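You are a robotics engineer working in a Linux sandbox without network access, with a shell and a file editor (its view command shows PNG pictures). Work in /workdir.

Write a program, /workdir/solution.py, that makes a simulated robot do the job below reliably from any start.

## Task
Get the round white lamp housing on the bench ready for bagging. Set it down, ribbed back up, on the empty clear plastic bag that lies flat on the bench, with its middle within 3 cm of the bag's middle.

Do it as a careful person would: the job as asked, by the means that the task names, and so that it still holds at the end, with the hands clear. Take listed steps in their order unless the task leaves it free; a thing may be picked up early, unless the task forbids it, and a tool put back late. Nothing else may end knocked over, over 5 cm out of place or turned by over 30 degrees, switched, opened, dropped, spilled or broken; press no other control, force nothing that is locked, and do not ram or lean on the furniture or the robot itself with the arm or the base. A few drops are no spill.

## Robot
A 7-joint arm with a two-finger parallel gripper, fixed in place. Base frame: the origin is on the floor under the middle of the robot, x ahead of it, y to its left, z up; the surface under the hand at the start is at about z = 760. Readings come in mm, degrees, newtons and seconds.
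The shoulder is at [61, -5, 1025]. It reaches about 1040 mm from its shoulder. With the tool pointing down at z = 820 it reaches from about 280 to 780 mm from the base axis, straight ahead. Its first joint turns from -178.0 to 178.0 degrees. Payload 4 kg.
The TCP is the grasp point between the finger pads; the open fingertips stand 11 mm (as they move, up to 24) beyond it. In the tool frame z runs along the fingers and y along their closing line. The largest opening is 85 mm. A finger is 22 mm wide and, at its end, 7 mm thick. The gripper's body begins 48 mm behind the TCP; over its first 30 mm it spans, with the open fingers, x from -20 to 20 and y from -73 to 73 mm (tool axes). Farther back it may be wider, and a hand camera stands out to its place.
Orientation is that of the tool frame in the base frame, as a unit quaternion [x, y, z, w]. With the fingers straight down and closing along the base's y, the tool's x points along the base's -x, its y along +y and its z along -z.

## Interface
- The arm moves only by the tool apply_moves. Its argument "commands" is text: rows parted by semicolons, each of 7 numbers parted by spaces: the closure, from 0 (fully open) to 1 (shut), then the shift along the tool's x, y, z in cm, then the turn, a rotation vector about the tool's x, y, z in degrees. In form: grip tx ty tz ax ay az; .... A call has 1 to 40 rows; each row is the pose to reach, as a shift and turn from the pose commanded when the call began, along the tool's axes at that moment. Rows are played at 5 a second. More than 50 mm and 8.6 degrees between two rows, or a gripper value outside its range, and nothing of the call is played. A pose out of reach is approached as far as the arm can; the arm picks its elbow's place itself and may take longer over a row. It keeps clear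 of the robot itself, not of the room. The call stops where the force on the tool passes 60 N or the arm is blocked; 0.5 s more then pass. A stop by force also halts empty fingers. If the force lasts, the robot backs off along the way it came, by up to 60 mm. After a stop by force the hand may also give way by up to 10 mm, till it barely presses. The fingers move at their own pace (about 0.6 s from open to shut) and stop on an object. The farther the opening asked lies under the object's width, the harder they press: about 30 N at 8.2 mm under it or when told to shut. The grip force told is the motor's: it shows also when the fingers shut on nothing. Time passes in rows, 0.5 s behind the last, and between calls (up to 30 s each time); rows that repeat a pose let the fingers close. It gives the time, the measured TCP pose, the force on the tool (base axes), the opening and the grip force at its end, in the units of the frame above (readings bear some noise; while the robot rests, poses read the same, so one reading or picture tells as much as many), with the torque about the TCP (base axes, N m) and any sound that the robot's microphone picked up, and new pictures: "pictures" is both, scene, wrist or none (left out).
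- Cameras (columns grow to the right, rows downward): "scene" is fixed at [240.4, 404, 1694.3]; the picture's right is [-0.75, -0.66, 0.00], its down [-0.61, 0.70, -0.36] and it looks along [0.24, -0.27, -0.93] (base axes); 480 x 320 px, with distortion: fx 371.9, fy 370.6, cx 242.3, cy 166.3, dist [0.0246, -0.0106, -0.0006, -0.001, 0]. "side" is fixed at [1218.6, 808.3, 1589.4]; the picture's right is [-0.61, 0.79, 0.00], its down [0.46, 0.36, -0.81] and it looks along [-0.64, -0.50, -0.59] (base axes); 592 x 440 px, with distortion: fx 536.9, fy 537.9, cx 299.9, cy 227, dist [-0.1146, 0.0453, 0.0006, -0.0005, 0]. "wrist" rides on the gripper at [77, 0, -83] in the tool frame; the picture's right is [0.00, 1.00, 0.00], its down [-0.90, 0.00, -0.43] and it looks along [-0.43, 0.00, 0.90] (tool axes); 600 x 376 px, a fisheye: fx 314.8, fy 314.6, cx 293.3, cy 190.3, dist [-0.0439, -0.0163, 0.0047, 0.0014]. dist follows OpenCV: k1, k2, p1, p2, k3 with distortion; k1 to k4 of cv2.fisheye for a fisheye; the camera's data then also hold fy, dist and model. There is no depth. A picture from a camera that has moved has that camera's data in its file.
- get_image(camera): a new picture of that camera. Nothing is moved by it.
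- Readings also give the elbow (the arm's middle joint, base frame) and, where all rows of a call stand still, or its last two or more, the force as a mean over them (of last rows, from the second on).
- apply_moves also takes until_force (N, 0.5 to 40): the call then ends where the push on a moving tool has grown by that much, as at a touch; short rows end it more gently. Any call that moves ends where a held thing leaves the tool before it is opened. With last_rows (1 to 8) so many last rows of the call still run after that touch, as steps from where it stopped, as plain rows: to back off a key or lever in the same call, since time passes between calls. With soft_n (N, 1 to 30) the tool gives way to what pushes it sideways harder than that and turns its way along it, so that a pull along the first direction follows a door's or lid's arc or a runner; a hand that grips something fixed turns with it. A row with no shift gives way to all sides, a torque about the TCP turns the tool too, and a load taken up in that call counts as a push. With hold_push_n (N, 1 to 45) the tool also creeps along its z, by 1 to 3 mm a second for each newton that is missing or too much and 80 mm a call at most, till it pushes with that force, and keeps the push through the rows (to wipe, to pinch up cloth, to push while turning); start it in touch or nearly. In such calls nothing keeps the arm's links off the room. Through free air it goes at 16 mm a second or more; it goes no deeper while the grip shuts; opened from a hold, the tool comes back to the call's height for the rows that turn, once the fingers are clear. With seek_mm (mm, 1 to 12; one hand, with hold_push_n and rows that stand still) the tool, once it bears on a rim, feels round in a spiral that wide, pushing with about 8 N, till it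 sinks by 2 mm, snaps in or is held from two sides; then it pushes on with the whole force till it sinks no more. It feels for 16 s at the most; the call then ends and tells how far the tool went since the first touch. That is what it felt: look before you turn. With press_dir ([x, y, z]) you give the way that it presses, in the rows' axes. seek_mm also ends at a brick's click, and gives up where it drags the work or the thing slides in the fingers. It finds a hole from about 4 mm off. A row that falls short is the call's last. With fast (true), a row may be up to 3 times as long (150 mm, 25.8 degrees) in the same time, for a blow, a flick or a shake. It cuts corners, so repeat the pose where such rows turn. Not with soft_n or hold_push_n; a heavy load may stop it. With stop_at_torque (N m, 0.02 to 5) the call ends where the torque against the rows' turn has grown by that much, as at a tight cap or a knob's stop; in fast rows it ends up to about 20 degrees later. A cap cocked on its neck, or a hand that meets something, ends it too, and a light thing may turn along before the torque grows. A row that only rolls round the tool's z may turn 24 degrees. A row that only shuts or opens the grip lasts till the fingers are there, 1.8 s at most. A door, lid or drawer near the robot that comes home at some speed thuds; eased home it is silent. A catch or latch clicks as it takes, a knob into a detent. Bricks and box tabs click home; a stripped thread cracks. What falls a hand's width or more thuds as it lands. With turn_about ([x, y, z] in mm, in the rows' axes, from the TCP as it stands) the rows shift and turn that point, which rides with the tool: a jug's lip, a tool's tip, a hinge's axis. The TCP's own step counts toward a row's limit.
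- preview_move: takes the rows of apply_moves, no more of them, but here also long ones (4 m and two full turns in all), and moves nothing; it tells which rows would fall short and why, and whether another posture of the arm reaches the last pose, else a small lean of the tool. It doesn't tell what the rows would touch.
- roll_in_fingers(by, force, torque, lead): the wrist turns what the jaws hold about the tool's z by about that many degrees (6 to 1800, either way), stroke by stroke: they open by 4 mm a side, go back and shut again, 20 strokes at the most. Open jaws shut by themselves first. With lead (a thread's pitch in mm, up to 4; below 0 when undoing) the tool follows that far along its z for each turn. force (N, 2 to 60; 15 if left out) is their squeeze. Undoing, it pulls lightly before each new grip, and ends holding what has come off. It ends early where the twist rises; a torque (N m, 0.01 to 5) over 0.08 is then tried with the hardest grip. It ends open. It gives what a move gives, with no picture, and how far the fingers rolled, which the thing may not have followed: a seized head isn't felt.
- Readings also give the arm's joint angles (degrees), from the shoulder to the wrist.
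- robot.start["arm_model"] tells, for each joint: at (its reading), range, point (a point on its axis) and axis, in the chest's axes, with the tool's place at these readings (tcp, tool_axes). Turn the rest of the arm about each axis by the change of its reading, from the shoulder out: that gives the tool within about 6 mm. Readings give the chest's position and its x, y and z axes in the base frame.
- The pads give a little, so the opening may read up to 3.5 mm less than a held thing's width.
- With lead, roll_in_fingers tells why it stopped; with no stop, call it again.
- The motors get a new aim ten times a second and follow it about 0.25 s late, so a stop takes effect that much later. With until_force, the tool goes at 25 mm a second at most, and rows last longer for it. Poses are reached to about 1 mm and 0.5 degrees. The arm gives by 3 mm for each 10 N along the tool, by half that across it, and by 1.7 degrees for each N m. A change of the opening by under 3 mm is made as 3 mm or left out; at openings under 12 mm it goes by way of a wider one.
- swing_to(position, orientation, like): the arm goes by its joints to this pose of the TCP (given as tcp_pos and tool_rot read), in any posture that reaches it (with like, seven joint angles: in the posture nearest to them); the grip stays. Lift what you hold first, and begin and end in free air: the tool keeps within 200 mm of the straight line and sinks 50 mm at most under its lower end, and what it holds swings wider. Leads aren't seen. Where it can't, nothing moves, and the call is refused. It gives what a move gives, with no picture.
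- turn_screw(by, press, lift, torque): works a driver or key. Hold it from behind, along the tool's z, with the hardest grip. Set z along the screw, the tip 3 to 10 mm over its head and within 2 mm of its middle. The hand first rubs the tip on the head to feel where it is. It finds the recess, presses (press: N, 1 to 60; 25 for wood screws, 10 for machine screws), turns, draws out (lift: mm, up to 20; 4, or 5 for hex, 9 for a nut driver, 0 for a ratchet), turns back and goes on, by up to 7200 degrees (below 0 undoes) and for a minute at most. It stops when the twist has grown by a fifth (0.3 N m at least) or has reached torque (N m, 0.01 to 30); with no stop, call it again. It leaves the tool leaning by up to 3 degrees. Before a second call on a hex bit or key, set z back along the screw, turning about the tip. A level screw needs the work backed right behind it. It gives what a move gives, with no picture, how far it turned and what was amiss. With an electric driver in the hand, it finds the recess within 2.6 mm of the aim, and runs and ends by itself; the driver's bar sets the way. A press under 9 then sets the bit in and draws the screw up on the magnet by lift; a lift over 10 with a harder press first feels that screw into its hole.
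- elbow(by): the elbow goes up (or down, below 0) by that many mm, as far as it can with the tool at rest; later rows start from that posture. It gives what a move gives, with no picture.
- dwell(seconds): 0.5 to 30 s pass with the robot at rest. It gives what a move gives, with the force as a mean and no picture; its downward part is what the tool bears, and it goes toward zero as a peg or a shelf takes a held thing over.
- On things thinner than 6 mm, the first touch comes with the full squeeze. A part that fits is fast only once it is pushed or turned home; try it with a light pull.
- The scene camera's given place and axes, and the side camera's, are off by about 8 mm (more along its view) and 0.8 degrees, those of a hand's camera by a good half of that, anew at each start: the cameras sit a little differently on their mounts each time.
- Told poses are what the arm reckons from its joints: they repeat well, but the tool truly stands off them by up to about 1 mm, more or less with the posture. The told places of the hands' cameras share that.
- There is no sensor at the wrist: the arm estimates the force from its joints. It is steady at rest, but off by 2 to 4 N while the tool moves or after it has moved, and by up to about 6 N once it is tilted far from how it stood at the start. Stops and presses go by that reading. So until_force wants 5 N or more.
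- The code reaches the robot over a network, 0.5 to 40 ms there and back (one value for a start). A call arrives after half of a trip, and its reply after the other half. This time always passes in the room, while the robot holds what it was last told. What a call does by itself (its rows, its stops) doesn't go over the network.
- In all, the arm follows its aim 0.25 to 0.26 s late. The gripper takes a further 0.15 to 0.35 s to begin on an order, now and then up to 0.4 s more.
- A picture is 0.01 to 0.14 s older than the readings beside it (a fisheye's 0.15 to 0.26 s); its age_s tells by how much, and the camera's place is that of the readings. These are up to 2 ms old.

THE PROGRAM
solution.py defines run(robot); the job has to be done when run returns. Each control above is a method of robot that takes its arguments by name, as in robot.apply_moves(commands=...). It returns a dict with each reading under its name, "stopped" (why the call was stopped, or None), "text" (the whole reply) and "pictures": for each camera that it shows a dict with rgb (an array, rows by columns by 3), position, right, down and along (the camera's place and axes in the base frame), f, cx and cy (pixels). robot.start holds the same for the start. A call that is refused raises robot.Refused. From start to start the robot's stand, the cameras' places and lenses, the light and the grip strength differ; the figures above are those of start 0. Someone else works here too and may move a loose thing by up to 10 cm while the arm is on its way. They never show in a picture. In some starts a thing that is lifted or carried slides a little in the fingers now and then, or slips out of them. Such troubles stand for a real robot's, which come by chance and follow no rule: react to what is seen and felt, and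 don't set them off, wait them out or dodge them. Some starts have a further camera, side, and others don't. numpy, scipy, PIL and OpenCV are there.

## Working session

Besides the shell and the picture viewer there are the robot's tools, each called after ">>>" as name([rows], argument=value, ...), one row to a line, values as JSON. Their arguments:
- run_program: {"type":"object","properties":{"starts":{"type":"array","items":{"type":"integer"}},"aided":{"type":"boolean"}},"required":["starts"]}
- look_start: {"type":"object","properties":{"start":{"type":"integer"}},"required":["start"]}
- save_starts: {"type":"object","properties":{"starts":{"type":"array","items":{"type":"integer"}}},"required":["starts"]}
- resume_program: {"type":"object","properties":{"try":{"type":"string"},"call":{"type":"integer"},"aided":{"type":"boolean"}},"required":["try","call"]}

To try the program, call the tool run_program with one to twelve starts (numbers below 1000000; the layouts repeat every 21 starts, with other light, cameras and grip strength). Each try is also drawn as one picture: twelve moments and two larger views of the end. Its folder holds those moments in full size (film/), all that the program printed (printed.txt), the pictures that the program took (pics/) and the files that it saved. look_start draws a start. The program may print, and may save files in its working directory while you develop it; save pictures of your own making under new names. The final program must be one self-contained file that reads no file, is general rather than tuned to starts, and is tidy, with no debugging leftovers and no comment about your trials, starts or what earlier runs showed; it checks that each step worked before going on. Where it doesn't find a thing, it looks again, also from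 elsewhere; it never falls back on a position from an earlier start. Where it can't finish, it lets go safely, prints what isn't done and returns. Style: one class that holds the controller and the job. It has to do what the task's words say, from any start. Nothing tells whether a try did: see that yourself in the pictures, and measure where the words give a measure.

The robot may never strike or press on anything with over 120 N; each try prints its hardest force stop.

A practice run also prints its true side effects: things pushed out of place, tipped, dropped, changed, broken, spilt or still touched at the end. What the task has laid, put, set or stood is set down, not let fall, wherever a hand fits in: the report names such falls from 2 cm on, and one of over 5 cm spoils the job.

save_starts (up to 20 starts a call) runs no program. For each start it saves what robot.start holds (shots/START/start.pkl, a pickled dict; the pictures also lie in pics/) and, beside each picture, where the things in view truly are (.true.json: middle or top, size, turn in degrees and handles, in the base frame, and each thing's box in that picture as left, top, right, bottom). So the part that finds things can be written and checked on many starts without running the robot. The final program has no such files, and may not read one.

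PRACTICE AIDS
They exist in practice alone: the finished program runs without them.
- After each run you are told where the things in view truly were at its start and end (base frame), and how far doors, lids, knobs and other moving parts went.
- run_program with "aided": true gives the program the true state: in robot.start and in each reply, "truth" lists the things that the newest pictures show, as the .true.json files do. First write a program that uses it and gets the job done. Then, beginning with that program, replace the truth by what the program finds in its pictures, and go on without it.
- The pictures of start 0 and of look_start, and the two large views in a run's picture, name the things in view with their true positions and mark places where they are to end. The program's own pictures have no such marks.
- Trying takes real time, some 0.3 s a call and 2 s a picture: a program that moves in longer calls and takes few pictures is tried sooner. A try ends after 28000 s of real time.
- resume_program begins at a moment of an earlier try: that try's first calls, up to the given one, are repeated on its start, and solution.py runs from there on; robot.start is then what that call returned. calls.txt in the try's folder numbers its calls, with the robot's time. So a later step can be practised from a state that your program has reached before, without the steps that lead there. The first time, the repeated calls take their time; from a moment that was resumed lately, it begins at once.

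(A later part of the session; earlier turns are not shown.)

>>> run_program(starts=[1,4,5,6], aided=true)

```text
start 1: the program ran to its end; ended at 64 s after 45 calls; force stops 0; side effects: none; picture: runs/009_start1/film.png
truly, at the start (base frame, mm): downlight housing middle [618.0, 422.0, 781.0], turned 140.0 degrees; polybag middle [500.0, 44.0, 760.0]
truly, at the end (base frame, mm): downlight housing middle [503.0, 39.0, 780.0], turned 140.0 degrees; polybag middle [500.0, 44.0, 760.0]; spring clip middle [443.0, 89.0, 783.0], turned to -0.0 degrees (shut 0.0, open 145.0); spring clip middle [564.0, -12.0, 783.0], turned to -0.0 degrees (shut 0.0, open 145.0)
truly, parts that move: spring clip turns from 0 (shut) to 145 (open) degrees: -0 at the start, -0 to -0 on the way, -0 at the end; spring clip turns from 0 (shut) to 145 (open) degrees: -0 at the start, -0 to -0 on the way, -0 at the end; spring clip turns from 0 (shut) to 145 (open) degrees: -0 at the start, -0 to -0 on the way, -0 at the end; spring clip turns from 0 (shut) to 145 (open) degrees: -0 at the start, -0 to -0 on the way, -0 at the end; spring clip turns from 0 (shut) to 145 (open) degrees: -0 at the start, -0 to -0 on the way, -0 at the end; spring clip turns from 0 (shut) to 145 (open) degrees: -0 at the start, -0 to -0 on the way, -0 at the end; spring clip turns from 0 (shut) to 145 (open) degrees: -0 at the start, -0 to -0 on the way, -0 at the end; spring clip turns from 0 (shut) to 145 (open) degrees: -0 at the start, -0 to -0 on the way, -0 at the end
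Done: the housing lies on the bag, 5 mm from its middle.

start 4: the program ran to its end; ended at 67 s after 47 calls; force stops 0; side effects: none; picture: runs/009_start4/film.png
truly, at the start (base frame, mm): downlight housing middle [618.0, 422.0, 781.0], turned 140.0 degrees; polybag middle [500.0, 44.0, 760.0]; spring clip middle [679.0, 371.0, 783.0], turned to -0.0 degrees (shut 0.0, open 145.0)
truly, at the end (base frame, mm): downlight housing middle [504.0, 37.0, 780.0], turned 139.0 degrees; polybag middle [500.0, 44.0, 760.0]; spring clip middle [444.0, 89.0, 783.0], turned to -0.0 degrees (shut 0.0, open 145.0); spring clip middle [564.0, -15.0, 783.0], turned to -0.0 degrees (shut 0.0, open 145.0)
truly, parts that move: spring clip turns from 0 (shut) to 145 (open) degrees: -0 at the start, -0 to -0 on the way, -0 at the end; spring clip turns from 0 (shut) to 145 (open) degrees: -0 at the start, -0 to -0 on the way, -0 at the end; spring clip turns from 0 (shut) to 145 (open) degrees: -0 at the start, -0 to -0 on the way, -0 at the end; spring clip turns from 0 (shut) to 145 (open) degrees: -0 at the start, -0 to -0 on the way, -0 at the end; spring clip turns from 0 (shut) to 145 (open) degrees: -0 at the start, -0 to -0 on the way, -0 at the end; spring clip turns from 0 (shut) to 145 (open) degrees: -0 at the start, -0 to -0 on the way, -0 at the end; spring clip turns from 0 (shut) to 145 (open) degrees: -0 at the start, -0 to -0 on the way, -0 at the end; spring clip turns from 0 (shut) to 145 (open) degrees: -0 at the start, -0 to -0 on the way, -0 at the end
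Done: the housing lies on the bag, 5 mm from its middle.

start 5: the program ran to its end; ended at 64 s after 45 calls; force stops 0; side effects: none; picture: runs/009_start5/film.png
truly, at the start (base frame, mm): downlight housing middle [618.0, 372.0, 781.0], turned 140.0 degrees; polybag middle [500.0, -6.0, 760.0]; spring clip middle [558.0, 423.0, 785.0], turned to -0.0 degrees (shut 0.0, open 145.0); spring clip middle [679.0, 321.0, 783.0], turned to -0.0 degrees (shut 0.0, open 145.0)
truly, at the end (base frame, mm): downlight housing middle [498.0, -11.0, 780.0], turned 139.0 degrees; polybag middle [501.0, -7.0, 760.0]; spring clip middle [438.0, 40.0, 783.0], turned to -0.0 degrees (shut 0.0, open 145.0); spring clip middle [558.0, -63.0, 783.0], turned to -0.0 degrees (shut 0.0, open 145.0)
truly, parts that move: spring clip turns from 0 (shut) to 145 (open) degrees: -0 at the start, -0 to -0 on the way, -0 at the end; spring clip turns from 0 (shut) to 145 (open) degrees: -0 at the start, -0 to -0 on the way, -0 at the end; spring clip turns from 0 (shut) to 145 (open) degrees: -0 at the start, -0 to -0 on the way, -0 at the end; spring clip turns from 0 (shut) to 145 (open) degrees: -0 at the start, -0 to -0 on the way, -0 at the end; spring clip turns from 0 (shut) to 145 (open) degrees: -0 at the start, -0 to -0 on the way, -0 at the end; spring clip turns from 0 (shut) to 145 (open) degrees: -0 at the start, -0 to -0 on the way, -0 at the end; spring clip turns from 0 (shut) to 145 (open) degrees: -0 at the start, -0 to -0 on the way, -0 at the end; spring clip turns from 0 (shut) to 145 (open) degrees: -0 at the start, -0 to -0 on the way, -0 at the end
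Done: the housing lies on the bag, 3 mm from its middle.

start 6: the program ran to its end; ended at 60 s after 45 calls; force stops 0; side effects: none; picture: runs/009_start6/film.png
truly, at the start (base frame, mm): downlight housing middle [568.0, 422.0, 781.0], turned 140.0 degrees; polybag middle [450.0, 44.0, 760.0]
truly, at the end (base frame, mm): downlight housing middle [455.0, 39.0, 780.0], turned 140.0 degrees; polybag middle [450.0, 44.0, 760.0]; spring clip middle [395.0, 91.0, 783.0], turned to -0.0 degrees (shut 0.0, open 145.0); spring clip middle [516.0, -12.0, 783.0], turned to -0.0 degrees (shut 0.0, open 145.0)
truly, parts that move: spring clip turns from 0 (shut) to 145 (open) degrees: -0 at the start, -0 to -0 on the way, -0 at the end; spring clip turns from 0 (shut) to 145 (open) degrees: -0 at the start, -0 to -0 on the way, -0 at the end; spring clip turns from 0 (shut) to 145 (open) degrees: -0 at the start, -0 to -0 on the way, -0 at the end; spring clip turns from 0 (shut) to 145 (open) degrees: -0 at the start, -0 to -0 on the way, -0 at the end; spring clip turns from 0 (shut) to 145 (open) degrees: -0 at the start, -0 to -0 on the way, -0 at the end; spring clip turns from 0 (shut) to 145 (open) degrees: -0 at the start, -0 to -0 on the way, -0 at the end; spring clip turns from 0 (shut) to 145 (open) degrees: -0 at the start, -0 to -0 on the way, -0 at the end; spring clip turns from 0 (shut) to 145 (open) degrees: -0 at the start, -0 to -0 on the way, -0 at the end
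Done: the housing lies on the bag, 4 mm from its middle.
```

```bash
cd /workdir; cut -c1-170 runs/009_start5/log.txt; for s in 1 4 6; do grep -E "drift|shift" runs/009_start$s/log.txt | awk '{printf "%s ",$0}' | sed 's/ *drift ->//g'; echo; done
```

```text
       TRUE down [618.0, 372.0, 781.0] y140.0 t1 f760.0 bag [500. -10.]
       find_housing -> [604.9, 360.7]
       find_housing -> [617.3, 375.7]
       find_housing -> [616.3, 365.6]
       find_bag -> [484.0, -24.0]
       find_bag -> [500.0, -8.0]
       find_bag -> [500.0, -12.0]
1 swing travel<view<calibrate<inspect_housing<locate t 12.1 [553.2, 370.6, 919.7] F [1.9, -0.2, 1.0] w 85.0 0.1 J [46, 41, 6, 72, 9, 58, -57]  
2 apply travel<view<calibrate t 13.2 [553.9, 371.1, 919.9] F [1.7, -1.1, 1.0] w 85.0 0.0 J [46, 41, 6, 72, 9, 58, -57]  
3 PIC wrist picture<view<calibrate<inspect_housing<locate
       TRUE down [618.0, 372.0, 781.0] y140.0 t1 f760.0 bag [500. -10.]
       find_hole -> [622.2, 369.8]
4 apply travel<view<calibrate t 15.6 [561.5, 332.2, 920.3] F [1.5, 0.7, 0.4] w 85.0 0.0 J [26, 36, -12, 82, 10, 47, -7]  
5 PIC wrist picture<view<calibrate<inspect_housing<locate
       TRUE down [618.0, 372.0, 781.0] y140.0 t1 f760.0 bag [500. -10.]
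       find_hole -> [622.6, 373.0]
6 apply travel<view<calibrate t 18.0 [594.1, 308.7, 919.2] F [2.2, 0.8, -0.8] w 85.0 0.0 J [8, 45, -31, 71, 12, 58, 44]  
7 PIC wrist picture<view<calibrate<inspect_housing<locate
       TRUE down [618.0, 372.0, 781.0] y140.0 t1 f760.0 bag [500. -10.]
       find_hole -> [620.9, 375.2]
8 apply travel<view<inspect_housing t 20.4 [561.9, 331.7, 920.8] F [2.7, -0.3, 0.6] w 85.0 0.0 J [26, 36, -12, 82, 10, 48, -6]  
9 PIC wrist picture<view<inspect_housing<locate
       TRUE down [618.0, 372.0, 781.0] y140.0 t1 f760.0 bag [500. -10.]
       find_housing -> [618.5, 371.8]
       find_clip_line -> 140.0
10 apply travel<view<inspect_bag t 24.2 [431.5, -22.0, 1089.5] F [0.0, -2.0, 0.3] w 85.0 0.0 J [-4, -2, -1, 103, 0, 65, 1]  
11 PIC wrist picture<view<inspect_bag<locate
       TRUE down [618.0, 372.0, 781.0] y140.0 t1 f760.0 bag [500. -10.]
       find_bag -> [499.6, -11.4]
       find_hole -> None
12 apply travel<pick t 29.4 [568.2, 415.5, 856.4] F [1.5, -0.8, -1.8] w 85.0 0.1 J [32, 60, -4, 43, -9, 80, -73]  
13 PIC wrist picture<pick
       TRUE down [618.0, 372.0, 781.0] y140.0 t1 f760.0 bag [500. -10.]
       find_hole -> [619.7, 371.8]
       find_clip_line -> 140.0
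14 apply pick t 30.9 [555.9, 425.2, 834.0] F [0.0, -0.9, -0.1] w 59.8 0.0 J [34, 61, -4, 47, -9, 75, -73]  
15 apply pick t 33.9 [555.7, 424.6, 794.9] F [1.8, -0.3, -0.7] w 59.8 0.0 J [33, 64, -5, 48, -7, 72, -73]  
16 apply pick t 35.4 [563.1, 419.4, 795.4] F [1.1, -0.2, -1.0] w 60.5 0.7 J [33, 64, -5, 48, -7, 72, -73]  
17 apply set_opening<pick t 36.9 [563.4, 419.4, 795.4] F [0.8, -1.2, 0.0] w 36.0 24.0 J [33, 64, -5, 48, -7, 72, -72]  
18 PIC wrist picture<pick
       TRUE down [623.0, 368.0, 781.0] y139.0 t0 f761.0 bag [500. -10.]
       find_hole -> [624.5, 368.2]
19 apply carry t 38.3 [563.7, 419.3, 809.3] F [1.4, 0.1, -2.4] w 36.0 24.3 J [32, 63, -5, 47, -7, 74, -72]  
20 PIC wrist picture<carry
       TRUE down [624.0, 368.0, 795.0] y139.0 t0 f774.0 bag [500. -10.]
       drift -> 0.15350156
21 apply carry t 40.0 [549.2, 377.0, 809.9] F [0.6, 1.0, -1.1] w 36.0 24.2 J [30, 58, -5, 58, -7, 68, -70]  
22 PIC wrist picture<carry
       TRUE down [609.0, 326.0, 795.0] y139.0 t1 f774.0 bag [500. -10.]
       drift -> 0.33774388
23 apply carry t 41.8 [535.5, 335.5, 809.3] F [2.3, -0.1, -2.3] w 36.0 23.7 J [26, 53, -6, 69, -7, 62, -66]  
24 PIC wrist picture<carry
       TRUE down [595.0, 285.0, 791.0] y139.0 t3 f767.0 bag [500. -10.]
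       drift -> 7.7567573
25 apply carry t 43.5 [521.8, 293.4, 808.8] F [2.0, -0.6, -2.0] w 36.0 23.4 J [23, 49, -6, 78, -7, 58, -63]  
26 PIC wrist picture<carry
       TRUE down [582.0, 242.0, 791.0] y139.0 t3 f767.0 bag [500. -10.]
       drift -> 8.070011
27 apply carry t 45.3 [507.7, 249.9, 809.9] F [0.4, 0.1, -2.1] w 36.0 23.5 J [19, 46, -6, 85, -7, 54, -59]  
28 PIC wrist picture<carry
       TRUE down [568.0, 199.0, 792.0] y139.0 t3 f767.0 bag [500. -10.]
       drift -> 8.467785
29 apply carry t 47.0 [493.9, 208.9, 809.2] F [2.6, 0.2, -2.6] w 36.0 23.9 J [15, 43, -6, 92, -7, 52, -55]  
30 PIC wrist picture<carry
       TRUE down [554.0, 158.0, 791.0] y139.0 t3 f766.0 bag [500. -10.]
       drift -> 8.046034
31 apply carry t 48.8 [479.9, 165.9, 809.5] F [1.6, -0.6, -1.1] w 36.0 24.1 J [11, 41, -6, 97, -7, 50, -51]  
32 PIC wrist picture<carry
       TRUE down [540.0, 115.0, 792.0] y139.0 t3 f766.0 bag [500. -10.]
       drift -> 8.291054
33 apply carry t 50.6 [466.3, 124.5, 809.1] F [1.6, 0.0, -2.2] w 36.0 23.8 J [5, 39, -9, 102, -5, 47, -48]  
34 PIC wrist picture<carry
       TRUE down [526.0, 74.0, 791.0] y139.0 t3 f766.0 bag [500. -10.]
       drift -> 8.446366
35 apply carry t 52.3 [452.7, 81.5, 809.0] F [0.8, -1.2, -2.5] w 36.0 24.3 J [0, 37, -8, 106, -5, 46, -43]  
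36 PIC wrist picture<carry
       TRUE down [513.0, 31.0, 791.0] y139.0 t3 f765.0 bag [500. -10.]
       drift -> 8.811359
37 apply carry t 54.1 [437.8, 39.6, 810.0] F [1.0, -0.6, -2.4] w 36.0 24.0 J [-6, 36, -8, 109, -4, 45, -38]  
38 PIC wrist picture<carry
       TRUE down [498.0, -11.0, 791.0] y139.0 t3 f766.0 bag [500. -10.]
       drift -> 8.795532
39 apply let_go t 56.1 [438.2, 39.7, 794.7] F [0.9, -2.3, -2.1] w 36.0 23.9 J [-6, 37, -8, 110, -4, 42, -37] STOP stopped in row 7: the force on the tool changed by as mu
40 apply set_opening<let_go t 57.6 [438.1, 39.7, 794.6] F [1.6, -0.1, 0.0] w 59.8 0.0 J [-6, 37, -8, 110, -4, 42, -37]  
41 apply let_go t 59.7 [434.3, 43.0, 854.7] F [0.1, 1.4, -0.9] w 59.8 0.1 J [-5, 30, -8, 108, -5, 51, -38]  
42 apply travel<view<inspect_housing t 62.0 [445.5, -10.2, 920.1] F [0.2, 0.6, -0.5] w 85.0 0.2 J [-14, 12, -14, 122, 5, 32, -4]  
43 PIC wrist picture<view<inspect_housing<locate
       TRUE down [498.0, -11.0, 780.0] y139.0 t0 f760.0 bag [501. -11.]
       find_housing -> [497.7, -11.1]
       find_clip_line -> 140.0
44 apply travel<view<inspect_bag t 64.1 [446.3, -10.8, 1089.5] F [1.1, 0.3, -1.1] w 85.0 0.0 J [-16, 0, -14, 100, 0, 65, 1]  
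45 PIC wrist picture<view<inspect_bag<locate
       TRUE down [498.0, -11.0, 780.0] y139.0 t0 f760.0 bag [501. -11.]
       find_bag -> [501.6, -11.4]
       find_hole -> [498.2, -12.0]
shift [-3.5147774  -1.30839215 -0.96385389]
 0.07934904 0.17601055 0.2108438 0.251078 0.33873448 0.38980064 0.35479054 0.46014538 0.4708195 0.47793078 shift [-1.89608527 -5.18923758 -0.52569749] 
 0.09035982 0.1583306 0.1895805 0.20756486 0.24150255 0.284217 0.2681819 0.37232366 0.34532738 0.31517208 shift [-1.3171294  -3.79001489 -0.34492874] 
 4.8962007 6.0494666 6.3096137 6.5182085 6.621824 6.914271 7.0058208 7.168556 7.258954 7.439017 shift [ 6.26461999 -3.82146306  1.68789881] 
```

View /workdir/runs/009_start5/film.png

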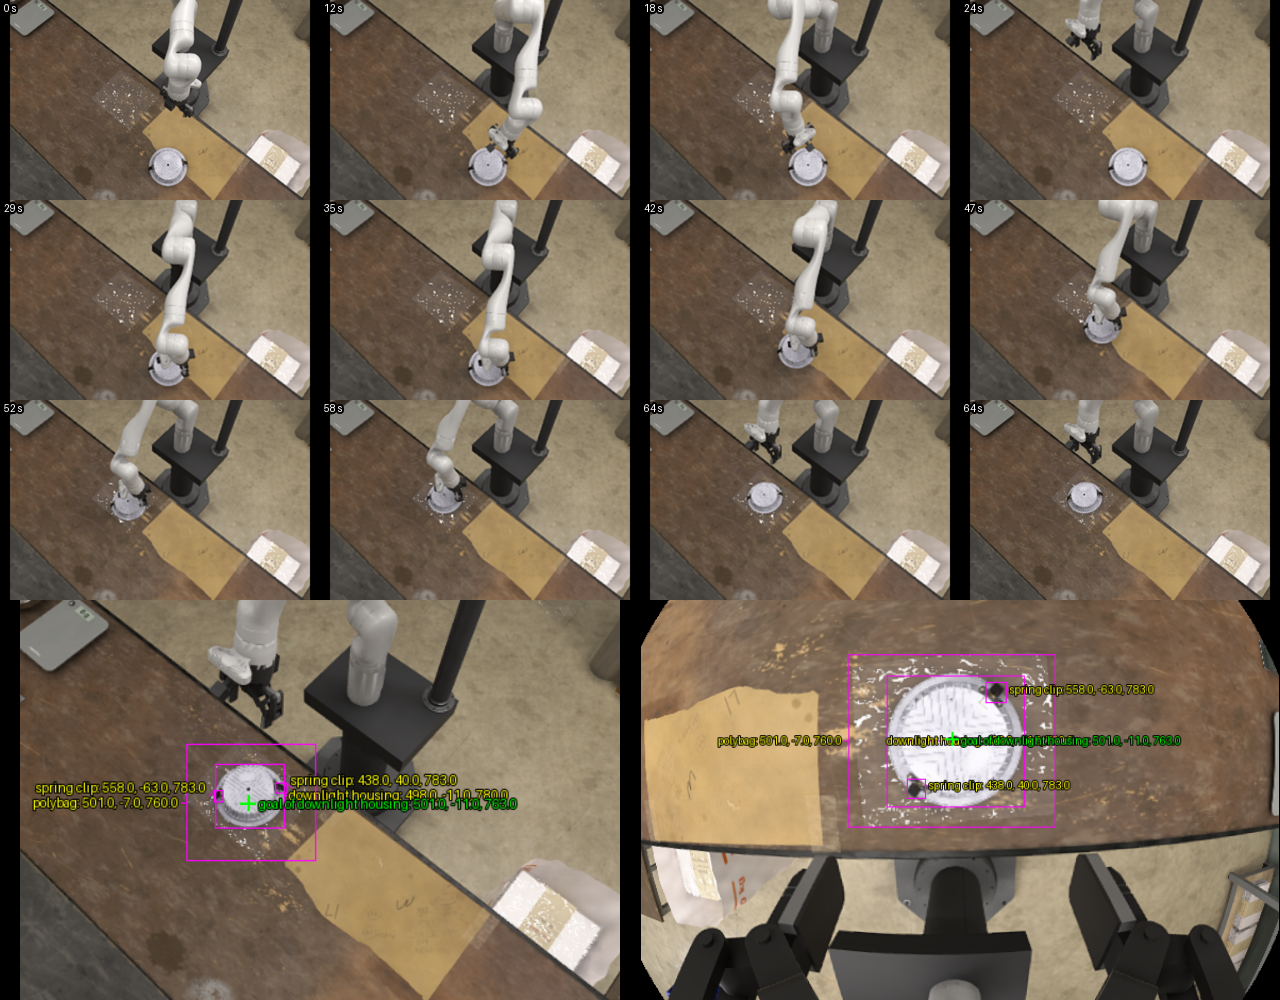

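```bash
cd /workdir && wc -l main.py devtail.py && cat main.py
```

```text
  518 main.py
   41 devtail.py
  559 total
"""Set the lamp housing, ribbed back up, in the middle of the clear bag.

The housing is wider than the jaws open, so it is held across one of its two clip brackets,
with the fingers leaning along its conical wall. It is carried low, so that a slip does no harm.
Lengths are in mm and angles in degrees, in the base frame.
"""
import cv2
import numpy as np
from scipy.spatial.transform import Rotation

# The work.
BENCH_Z = 760.0
BACK_Z = BENCH_Z + 36.0        # height of the housing's ribbed back
FLANGE_RADIUS = 86.0
BRACKET_RADIUS = 66.0          # from the housing's middle to each clip bracket
BRACKET_WIDTH = 36.0
BAG_SIZE = (220.0, 260.0)
WORK_CENTRE = (500.0, 0.0)
WORK_HALF_WIDTH = 800.0
TOLERANCE = 15.0               # half of what the task allows

# The grip. Radii are those of the TCP from the housing's middle.
FULL_OPENING = 85.0
APPROACH_OPENING = 60.0
GRIP_LEAN = 12.0
GRIP_Z = BENCH_Z + 35.0
HOVER_Z = BENCH_Z + 95.0
HOVER_RADIUS = 66.0            # the hand camera sees both the hole and the bracket
DESCENT_RADIUS = 83.0          # the fingers pass outside the wall
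SEAT_RADIUS = 73.5             # the open fingers just touch the wall
HELD_RADIUS = 78.3             # the shut fingers lie against the wall
CARRY_CLEARANCE = 14.0
CARRY_STEP = 45.0
SLIP_PIXELS = 9.0
TOUCH_FORCE = 7.0

# The views. Heights are those of the hand camera over the bench.
VIEW_LEAN = -15.0
CLOSE_HEIGHT = 260.0
WIDE_HEIGHT = 430.0
SURVEY = [(480, 0), (480, 45), (720, 45), (720, 0), (720, -45), (480, -45)]  # distance, bearing
ROUNDS = 16


def heading(angle):
    """Level unit vector (x, y) at this angle."""
    return np.array([np.cos(np.radians(angle)), np.sin(np.radians(angle))])


def bearing(vector):
    """Angle of a vector's level part."""
    return np.degrees(np.arctan2(vector[1], vector[0]))


def wrap(angle):
    """The same angle, between -180 and 180."""
    return (angle + 180) % 360 - 180


def distance(a, b):
    return np.linalg.norm(np.subtract(a, b), axis=-1)


def orientation(yaw, lean):
    """Tool axes as columns: the camera faces along yaw, and lean swings the fingertips that way."""
    y = np.r_[heading(yaw + 90), 0]
    z = np.r_[heading(yaw) * np.sin(np.radians(lean)), -np.cos(np.radians(lean))]
    return np.column_stack([np.cross(y, z), y, z])


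def project(picture, points):
    """Pixel columns and rows of base-frame points; off the picture where they are out of view."""
    rays = points - picture["position"]
    x, y, z = (rays @ picture[axis] for axis in ("right", "down", "along"))
    k = picture.get("dist", np.zeros(5))
    off_axis = np.arctan2(np.hypot(x, y), z)
    if picture.get("model") == "fisheye":
        t2 = off_axis ** 2
        bent = off_axis * (1 + t2 * (k[0] + t2 * (k[1] + t2 * (k[2] + t2 * k[3]))))
        scale = bent / (np.hypot(x, y) + 1e-9)
        a, b = x * scale, y * scale
    else:
        x, y = x / np.maximum(z, 1), y / np.maximum(z, 1)
        r2 = x * x + y * y
        scale = 1 + r2 * (k[0] + r2 * (k[1] + r2 * k[4]))
        a = x * scale + 2 * k[2] * x * y + k[3] * (r2 + 2 * x * x)
        b = y * scale + 2 * k[3] * x * y + k[2] * (r2 + 2 * y * y)
    in_view = off_axis < 1.0
    columns = np.where(in_view, picture["f"] * a + picture["cx"], -99)
    rows = np.where(in_view, picture.get("fy", picture["f"]) * b + picture["cy"], -99)
    return columns.astype(np.float32), rows.astype(np.float32)


def grid(centre, half, step):
    """Square array of places (x, y) round a centre; x grows with the column."""
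    ticks = np.arange(-(half // step), half // step + 1) * step
    return np.dstack(np.meshgrid(ticks, ticks)) + centre


def at_height(places, z):
    return np.dstack([places, np.full(places.shape[:2], z)])


def sample(picture, layer, places, z):
    """A per-pixel layer of the picture, read at places (x, y) at height z; NaN where unseen."""
    return cv2.remap(layer.astype(np.float32), *project(picture, at_height(places, z)),
                     cv2.INTER_LINEAR, borderValue=(np.nan,) * 4)


def blur(layer, sigma):
    return cv2.GaussianBlur(layer.astype(np.float32), (0, 0), sigma)


def box_mean(layer, half_width, half_height):
    return cv2.blur(layer, (2 * half_width + 1, 2 * half_height + 1), borderType=cv2.BORDER_CONSTANT)


def ring_mean(layer, inner, outer, least_seen):
    """Mean of the seen cells in a ring round each cell; NaN where too small a share is seen."""
    radius = distance(grid((0, 0), outer, 1), (0, 0))
    kernel = ((radius >= inner) & (radius <= outer)).astype(np.float32)
    total, seen = (cv2.filter2D(part, -1, kernel / kernel.sum(), borderType=cv2.BORDER_CONSTANT)
                   for part in (np.nan_to_num(layer), np.isfinite(layer).astype(np.float32)))
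    return np.where(seen > least_seen, total / np.maximum(seen, 1e-6), np.nan)


def peak(layer):
    """Index and value of a layer's greatest cell; unseen cells count as zero."""
    layer = np.nan_to_num(layer)
    index = np.unravel_index(layer.argmax(), layer.shape)
    return index, float(layer[index])


def whiteness(picture):
    """0 to 1 for each pixel: bright, and without the warm tone of wood, card or floor."""
    rgb = blur(picture["rgb"], 0.7)
    neutral = np.clip((rgb[..., 2] / (rgb[..., 0] + 1) - 0.78) / 0.1, 0, 1)
    return neutral * np.clip((rgb.min(2) - 85) / 50, 0, 1)


def find_hole(picture, guess):
    """Place of the cable hole in the middle of the housing's white back, near a guess, or None."""
    places = grid(guess, 90, 1)
    shade = sample(picture, picture["rgb"].min(2), places, BACK_Z)
    white = sample(picture, whiteness(picture), places, BACK_Z)
    around = ring_mean(shade, 8, 12, 0.4) + 1
    spots = 1 - ring_mean(shade, 0, 3.5, 0.9) / around
    on_back = (ring_mean(white, 8, 14, 0.4) > 0.8) & (ring_mean(white, 14, 50, 0.35) > 0.75)
    index, darkness = peak(spots * (on_back & (distance(places, guess) < 35)))
    if darkness < 0.25:
        return None
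    weights = np.nan_to_num(1 - shade / around[index] - darkness / 2).clip(0)
    weights *= distance(places, places[index]) < 8
    return np.tensordot(weights, places, 2) / weights.sum()


def find_clip_line(picture, middle):
    """Angle (0 to 180) of the line through the housing's two black brackets, or None."""
    angles = np.arange(360)
    band = middle + np.array([heading(angles).T * (BRACKET_RADIUS + d) for d in (-2, 0, 2)])
    brightness = picture["rgb"].max(2)
    light = sample(picture, brightness, band, BACK_Z).mean(0)
    light /= np.nanmedian(sample(picture, brightness, grid(middle, 30, 2), BACK_Z))

    def arc(first, last):
        return light[(angles[:, None] + np.arange(first, last + 1)) % 360].mean(1)

    gaps = (np.minimum(arc(-25, -15), arc(15, 25)) - arc(-14, 14)).reshape(2, 180)
    (line,), contrast = peak(np.nansum(gaps, 0) / np.isfinite(gaps).sum(0).clip(1))
    return float(line) if contrast > 0.08 else None


def find_housing(picture):
    """Middle of the housing, a white disc with a hole and two black brackets, or None."""
    step = 4
    places = grid(WORK_CENTRE, WORK_HALF_WIDTH, step)
    white = sample(picture, whiteness(picture), places, BACK_Z - 10)
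    discs = ring_mean(white, 0, 52 / step, 0.5) - ring_mean(white, 108 / step, 132 / step, 0.25)
    for _ in range(5):
        index, contrast = peak(discs)
        if contrast < 0.4:
            break
        middle = find_hole(picture, places[index])
        if middle is not None and find_clip_line(picture, middle) is not None:
            return middle
        discs[distance(places, places[index]) < FLANGE_RADIUS] = 0
    return None


def bag_evidence(picture, places, step):
    """Maps of the bench: slopes of the film's grey haze along x and y, its glints, what is seen."""
    rgb = picture["rgb"]
    soft = blur(rgb, 0.8)
    grey = np.log((soft[..., 2] + 5) / (soft[..., 0] + 5))
    grey[soft.max(2) < 55] = np.nan
    ground = cv2.medianBlur(rgb.min(2), 21)
    glint = ((rgb.min(2) > 1.35 * ground + 10) & (rgb[..., 2] > 0.82 * rgb[..., 0])
             & (ground > 45) & (ground < 150))
    grey, glint = cv2.split(sample(picture, np.dstack([grey, glint]), places, BENCH_Z))

    housing = find_housing(picture)
    if housing is not None:
        eye = picture["position"]
        for z in np.linspace(BENCH_Z, BACK_Z, 4):
            rays = eye[:2] + (places - eye[:2]) * (eye[2] - z) / (eye[2] - BENCH_Z)
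            grey[distance(rays, housing) < FLANGE_RADIUS + 5] = np.nan

    seen = np.isfinite(grey)
    sparkle = np.clip(blur(np.nan_to_num(glint) * seen, 5 / step) / 0.03, 0, 1) * seen
    grey = blur(np.nan_to_num(grey), 2.5 / step) / np.maximum(blur(seen, 2.5 / step), 1e-3)
    slope_y, slope_x = np.gradient(np.where(seen, grey, np.nan), step)
    return np.nan_to_num(np.dstack([slope_x, slope_y, sparkle, seen])).astype(np.float32)


def find_bag(picture, centre=WORK_CENTRE, half=WORK_HALF_WIDTH, step=4, least_fit=0.55):
    """Middle of the bag-sized rectangle with hazy edges and with glints inside only, or None."""
    places = grid(centre, half, step)
    evidence = bag_evidence(picture, places, step)
    mid = (len(places) - 1) / 2
    a, b = (round(side / 2 / step) for side in BAG_SIZE)
    margin = round(24 / step)
    growth = (2 * (a + margin) + 1) * (2 * (b + margin) + 1) / ((2 * a + 1) * (2 * b + 1))
    best_fit, middle = least_fit, None
    for angle in range(0, 180, step):
        turn = cv2.getRotationMatrix2D((mid, mid), angle, 1)
        slope_x, slope_y, sparkle, seen = cv2.split(cv2.warpAffine(evidence, turn, places.shape[:2]))
        c, s = heading(angle).tolist()
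        across = box_mean(np.tanh((c * slope_x + s * slope_y) / 0.008), 0, b)
        along = box_mean(np.tanh((c * slope_y - s * slope_x) / 0.008), a, 0)
        edges = (np.roll(across, a, 1) - np.roll(across, -a, 1)
                 + np.roll(along, b, 0) - np.roll(along, -b, 0)) / 4
        inside = box_mean(sparkle, a, b)
        outside = (box_mean(sparkle, a + margin, b + margin) * growth - inside) / (growth - 1)
        glints = np.minimum(inside / np.maximum(box_mean(seen, a, b), 0.4), 0.4) - outside
        (row, column), fit = peak((edges + glints)[b:-b, a:-a])
        if fit > best_fit:
            cell = cv2.invertAffineTransform(turn) @ (column + a, row + b, 1)
            best_fit, middle = fit, centre + (cell - mid) * step
    return middle


def rib_pattern(picture):
    """The picture's fine detail, freed of exposure and shadows."""
    grey = blur(picture["rgb"].min(2), 1.2)
    return np.clip(128 + 500 * (grey / (blur(grey, 8) + 1) - 1), 0, 255).astype(np.uint8)


def back_corners(picture, middle):
    """Pixels of well-marked points on the housing's back."""
    rim = middle + heading(np.arange(0, 360, 10)).T[None] * (BRACKET_RADIUS - 16)
    columns, rows = project(picture, at_height(rim, BACK_Z))
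    outline = np.column_stack([columns[columns > -99], rows[columns > -99]]).astype(np.int32)
    mask = cv2.fillConvexPoly(np.zeros(picture["rgb"].shape[:2], np.uint8), cv2.convexHull(outline), 1)
    return cv2.goodFeaturesToTrack(rib_pattern(picture), 40, 0.03, 15, mask=mask, blockSize=9)


def drift(before, corners, after):
    """How many pixels most of the corners have moved between two pictures; lost ones count as far."""
    moved, found, _ = cv2.calcOpticalFlowPyrLK(rib_pattern(before), rib_pattern(after), corners, None,
                                               winSize=(31, 31), maxLevel=3)
    return np.percentile(np.where(found, distance(moved, corners), 999), 65)


class HousingJob:
    """Controller of the arm, and the job. A pose is (x, y, z, yaw, lean) of the TCP."""

    def __init__(self, robot):
        self.robot = robot
        self.state = robot.start
        self.opening = FULL_OPENING
        self.posture_set = False
        self.holding = False
        self.camera_shift = None       # the hand camera's true place less its given one, in tool axes
        self.cameras = list(robot.start["pictures"])
        self.camera_mount = self.axes.T @ (robot.start["pictures"]["wrist"]["position"] - self.tcp)

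        model = robot.start["arm_model"]
        shoulder, elbow, wrist = np.array(model["point"])[[1, 3, 5]]
        self.shoulder = robot.start["chest position"] + shoulder @ np.array(robot.start["chest axes"])
        self.arm_length = distance(shoulder, elbow) + distance(elbow, wrist)
        self.hand_length = distance(wrist, model["tcp"])

    # Controller

    @property
    def tcp(self):
        return np.array(self.state["tcp_pos"], float)

    @property
    def axes(self):
        return Rotation.from_quat(self.state["tool_rot"]).as_matrix()

    @property
    def pose(self):
        yaw = bearing(self.axes[:, 1]) - 90
        lean = np.degrees(np.arctan2(self.axes[:2, 2] @ heading(yaw), -self.axes[2, 2]))
        return np.r_[self.tcp, yaw, lean]

    def inward(self, place):
        """The yaw that faces the robot from a place; the last joint is at mid range there."""
        return bearing(place[:2] - self.shoulder[:2]) + 180

    def stretch(self, pose):
        """Distance from shoulder to wrist at a pose, as a share of the arm's length."""
        wrist = pose[:3] - orientation(*pose[3:])[:, 2] * self.hand_length
        return distance(wrist, self.shoulder) / self.arm_length

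    def play(self, poses, **options):
        """Run through up to 40 poses in one call."""
        axes, rows = self.axes, []
        for pose in poses:
            shift = axes.T @ (pose[:3] - self.tcp) / 10
            turn = Rotation.from_matrix(axes.T @ orientation(*pose[3:])).as_rotvec(degrees=True)
            rows.append(" ".join(f"{v:.3f}" for v in (1 - self.opening / FULL_OPENING, *shift, *turn)))
        self.state = self.robot.apply_moves(commands=";".join(rows), **options)

    def move(self, goal, row=35.0, **options):
        """Go to a pose on an arc round the robot, and settle. Tells whether the tool got there."""
        ends = np.array([(distance(pose[:2], self.shoulder[:2]), self.inward(pose), pose[2],
                          wrap(pose[3] - self.inward(pose)), pose[4]) for pose in (self.pose, goal)])
        radial, swing, rise, roll, tilt = ends[1] - ends[0]
        length = np.linalg.norm([radial, np.radians(swing) * ends[:, 0].max(), rise])
        count = int(max(length / row, np.hypot(swing + roll, tilt) / 7)) + 1
        poses = [np.r_[self.shoulder[:2] - radius * heading(inward), z, inward + yaw, lean]
                 for radius, inward, z, yaw, lean in np.linspace(*ends, count + 1)[1:]]
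        poses += poses[-1:] * 2
        for first in range(0, len(poses), 40):
            self.play(poses[first:first + 40], **options)
            if self.state["stopped"]:
                return False
        return distance(self.tcp, goal[:3]) < 6

    def travel(self, goal):
        """Go through free air; by the joints at first, and wherever the posture bars the way."""
        if self.posture_set and self.move(goal):
            return
        if self.tcp[2] < HOVER_Z + 30:
            self.move(self.pose + (0, 0, HOVER_Z + 30 - self.tcp[2], 0, 0))
        self.state = self.robot.swing_to(
            position=goal[:3].tolist(),
            orientation=Rotation.from_matrix(orientation(*goal[3:])).as_quat().tolist(),
            like=[float(self.inward(goal) - 180), 30, 0, 85, 0, 55, float(wrap(goal[3] - self.inward(goal)))])
        self.posture_set = True
        if not self.move(goal):
            raise RuntimeError("the arm can't get to where it has to be")

    def set_opening(self, opening):
        self.opening = opening
        self.play([self.pose] * 5)

    def picture(self, camera="wrist"):
        picture = dict(self.robot.get_image(camera=camera)["pictures"][camera])
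        if camera == "wrist" and self.camera_shift is not None:
            picture["position"] = picture["position"] + self.axes @ self.camera_shift
        return picture

    # Looking

    def view(self, place, height, turn=0.0):
        """A picture from the hand camera over a place, or from as near to that as the arm gets."""
        inward = self.inward(place)
        eye = np.r_[place, BENCH_Z + height]
        pose = np.r_[eye - orientation(inward + turn, VIEW_LEAN) @ self.camera_mount, inward + turn, VIEW_LEAN]
        for _ in range(60):
            stretch = self.stretch(pose)
            pose[:2] += 5 * heading(inward) * (int(stretch > 0.98) - int(stretch < 0.42))
        self.travel(pose)
        return self.picture()

    def calibrate(self, place):
        """Learn the hand camera's offset: seen from three yaws, the hole circles by that much."""
        turns, holes = (-45, 0, 45), []
        for turn in turns:
            hole = find_hole(self.view(place, CLOSE_HEIGHT, turn), place)
            if hole is None:
                return
            holes.append(complex(*hole))
        terms = np.column_stack([np.ones(3), np.exp(1j * np.radians(np.subtract(turns, turns[-1])))])
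        solution = np.linalg.lstsq(terms, holes, rcond=None)[0]
        error = solution[1]
        if np.linalg.norm(terms @ solution - holes) < 2 and abs(error) < 18:
            self.camera_shift = -self.axes.T @ (error.real, error.imag, 0)

    def inspect_housing(self, place):
        """The housing's middle and clip line as seen from close above, or None."""
        for _ in range(3):
            if self.camera_shift is None:
                self.calibrate(place)
            picture = self.view(place, CLOSE_HEIGHT)
            middle = find_housing(picture)
            if middle is None:
                return None
            if distance(middle, place) < 25 and self.camera_shift is not None:
                break
            place = middle
        return middle, find_clip_line(picture, middle)

    def inspect_bag(self, place):
        """The bag's middle as seen from above, with the picture, or None."""
        for _ in range(3):
            picture = self.view(place, WIDE_HEIGHT)
            middle = find_bag(picture, place, 340, 2, 0.65)
            if middle is None:
                return None
            if distance(middle, place) < 30:
                return middle, picture
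            place = middle
        return None

    def spot(self, find, pictures):
        """Rough places of a thing in some pictures."""
        return [place for place in map(find, pictures) if place is not None]

    def locate(self, name, find, inspect, leads):
        """Inspect each lead; failing that, look with all cameras from one place after another."""
        survey = [self.shoulder[:2] + radius * heading(angle) for radius, angle in SURVEY]
        stations = leads[:1] + survey * 2
        while True:
            for place in leads:
                found = inspect(place)
                if found:
                    return found
            if not stations:
                raise RuntimeError(f"the {name} wasn't found")
            pictures = [self.view(stations.pop(0), WIDE_HEIGHT)]
            pictures += [self.picture(camera) for camera in self.cameras if camera != "wrist"]
            leads = self.spot(find, pictures)

    # Handling

    @staticmethod
    def grip_pose(middle, yaw, radius, z):
        return np.r_[middle + radius * heading(yaw), z, yaw, GRIP_LEAN]

    def pick(self, middle, yaw):
        """Grip the bracket that lies along yaw. Gives the housing's middle and a picture, or None."""
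        self.travel(self.grip_pose(middle, yaw, HOVER_RADIUS, HOVER_Z))
        picture = self.picture()
        middle = find_hole(picture, middle)
        line = None if middle is None else find_clip_line(picture, middle)
        if line is None or abs(wrap(2 * (line - yaw)) / 2) > 6:
            return None

        self.opening = APPROACH_OPENING
        self.move(self.grip_pose(middle, yaw, DESCENT_RADIUS, BACK_Z + 38), row=10)
        for radius in (DESCENT_RADIUS, SEAT_RADIUS):
            if not self.move(self.grip_pose(middle, yaw, radius, GRIP_Z), row=4, until_force=TOUCH_FORCE + 2):
                return None
        self.holding = True
        self.set_opening(0.0)

        picture = self.picture()
        expected = self.tcp[:2] - HELD_RADIUS * heading(yaw)
        middle = find_hole(picture, expected)
        on_bracket = abs(self.state["gripper_width"] - BRACKET_WIDTH) < 4
        if middle is None or not on_bracket or distance(middle, expected) > 10:
            return None
        return middle, picture

    def carry(self, middle, reference, goal):
        """Lift the housing and bring it over the goal in short steps; stop early if it slips."""
        corners = back_corners(reference, middle)
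        start = self.pose + (0, 0, CARRY_CLEARANCE, 0, 0)
        steps = int(distance(middle, goal) / CARRY_STEP) + 1
        for pose in np.linspace(start, start + (*(goal - middle), 0, 0, 0), steps + 1):
            arrived = self.move(pose, row=12)
            if (not arrived or abs(self.state["gripper_width"] - BRACKET_WIDTH) > 4
                    or drift(reference, corners, self.picture()) > SLIP_PIXELS):
                print("The housing has shifted in the fingers; setting it down for a new grip.")
                return

    def let_go(self):
        """Lower what is held until it rests, open the fingers and rise clear."""
        if self.holding:
            pose = self.pose
            pose[2] = GRIP_Z - 5
            if self.state["gripper_width"] > BRACKET_WIDTH - 8 and self.tcp[2] > GRIP_Z + 2:
                self.move(pose, row=3, until_force=TOUCH_FORCE)
            self.set_opening(APPROACH_OPENING)
            self.holding = False
        if self.tcp[2] < HOVER_Z - 5:
            pose = self.pose
            self.move(np.r_[pose[:2] + 5 * heading(pose[3]), HOVER_Z, pose[3:]], row=12)
        self.opening = FULL_OPENING

    # The job

    def work(self):
        pictures = self.robot.start["pictures"].values()
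        housing_leads, bag_leads = self.spot(find_housing, pictures), self.spot(find_bag, pictures)
        for _ in range(ROUNDS):
            housing, line = self.locate("housing", find_housing, self.inspect_housing, housing_leads)
            bag, picture = self.locate("bag", find_bag, self.inspect_bag, bag_leads)
            housing_leads, bag_leads = [housing], [bag]
            resting = find_hole(picture, bag)
            if resting is not None and distance(resting, bag) < TOLERANCE:
                print(f"Done: the housing lies on the bag, {distance(resting, bag):.0f} mm from its middle.")
                return

            inward = self.inward((housing + bag) / 2)
            yaw = inward + wrap(2 * (line - inward)) / 2
            held = self.pick(housing, yaw)
            if held:
                self.carry(*held, bag)
                housing_leads = [self.tcp[:2] - HELD_RADIUS * heading(yaw)]
            self.let_go()
        raise RuntimeError("no attempt brought it there")

    def run(self):
        try:
            self.work()
        except (RuntimeError, self.robot.Refused) as trouble:
            self.let_go()
            print(f"Not done: the housing isn't known to lie in the middle of the bag; {trouble}.")


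def run(robot):
    HousingJob(robot).run()
```

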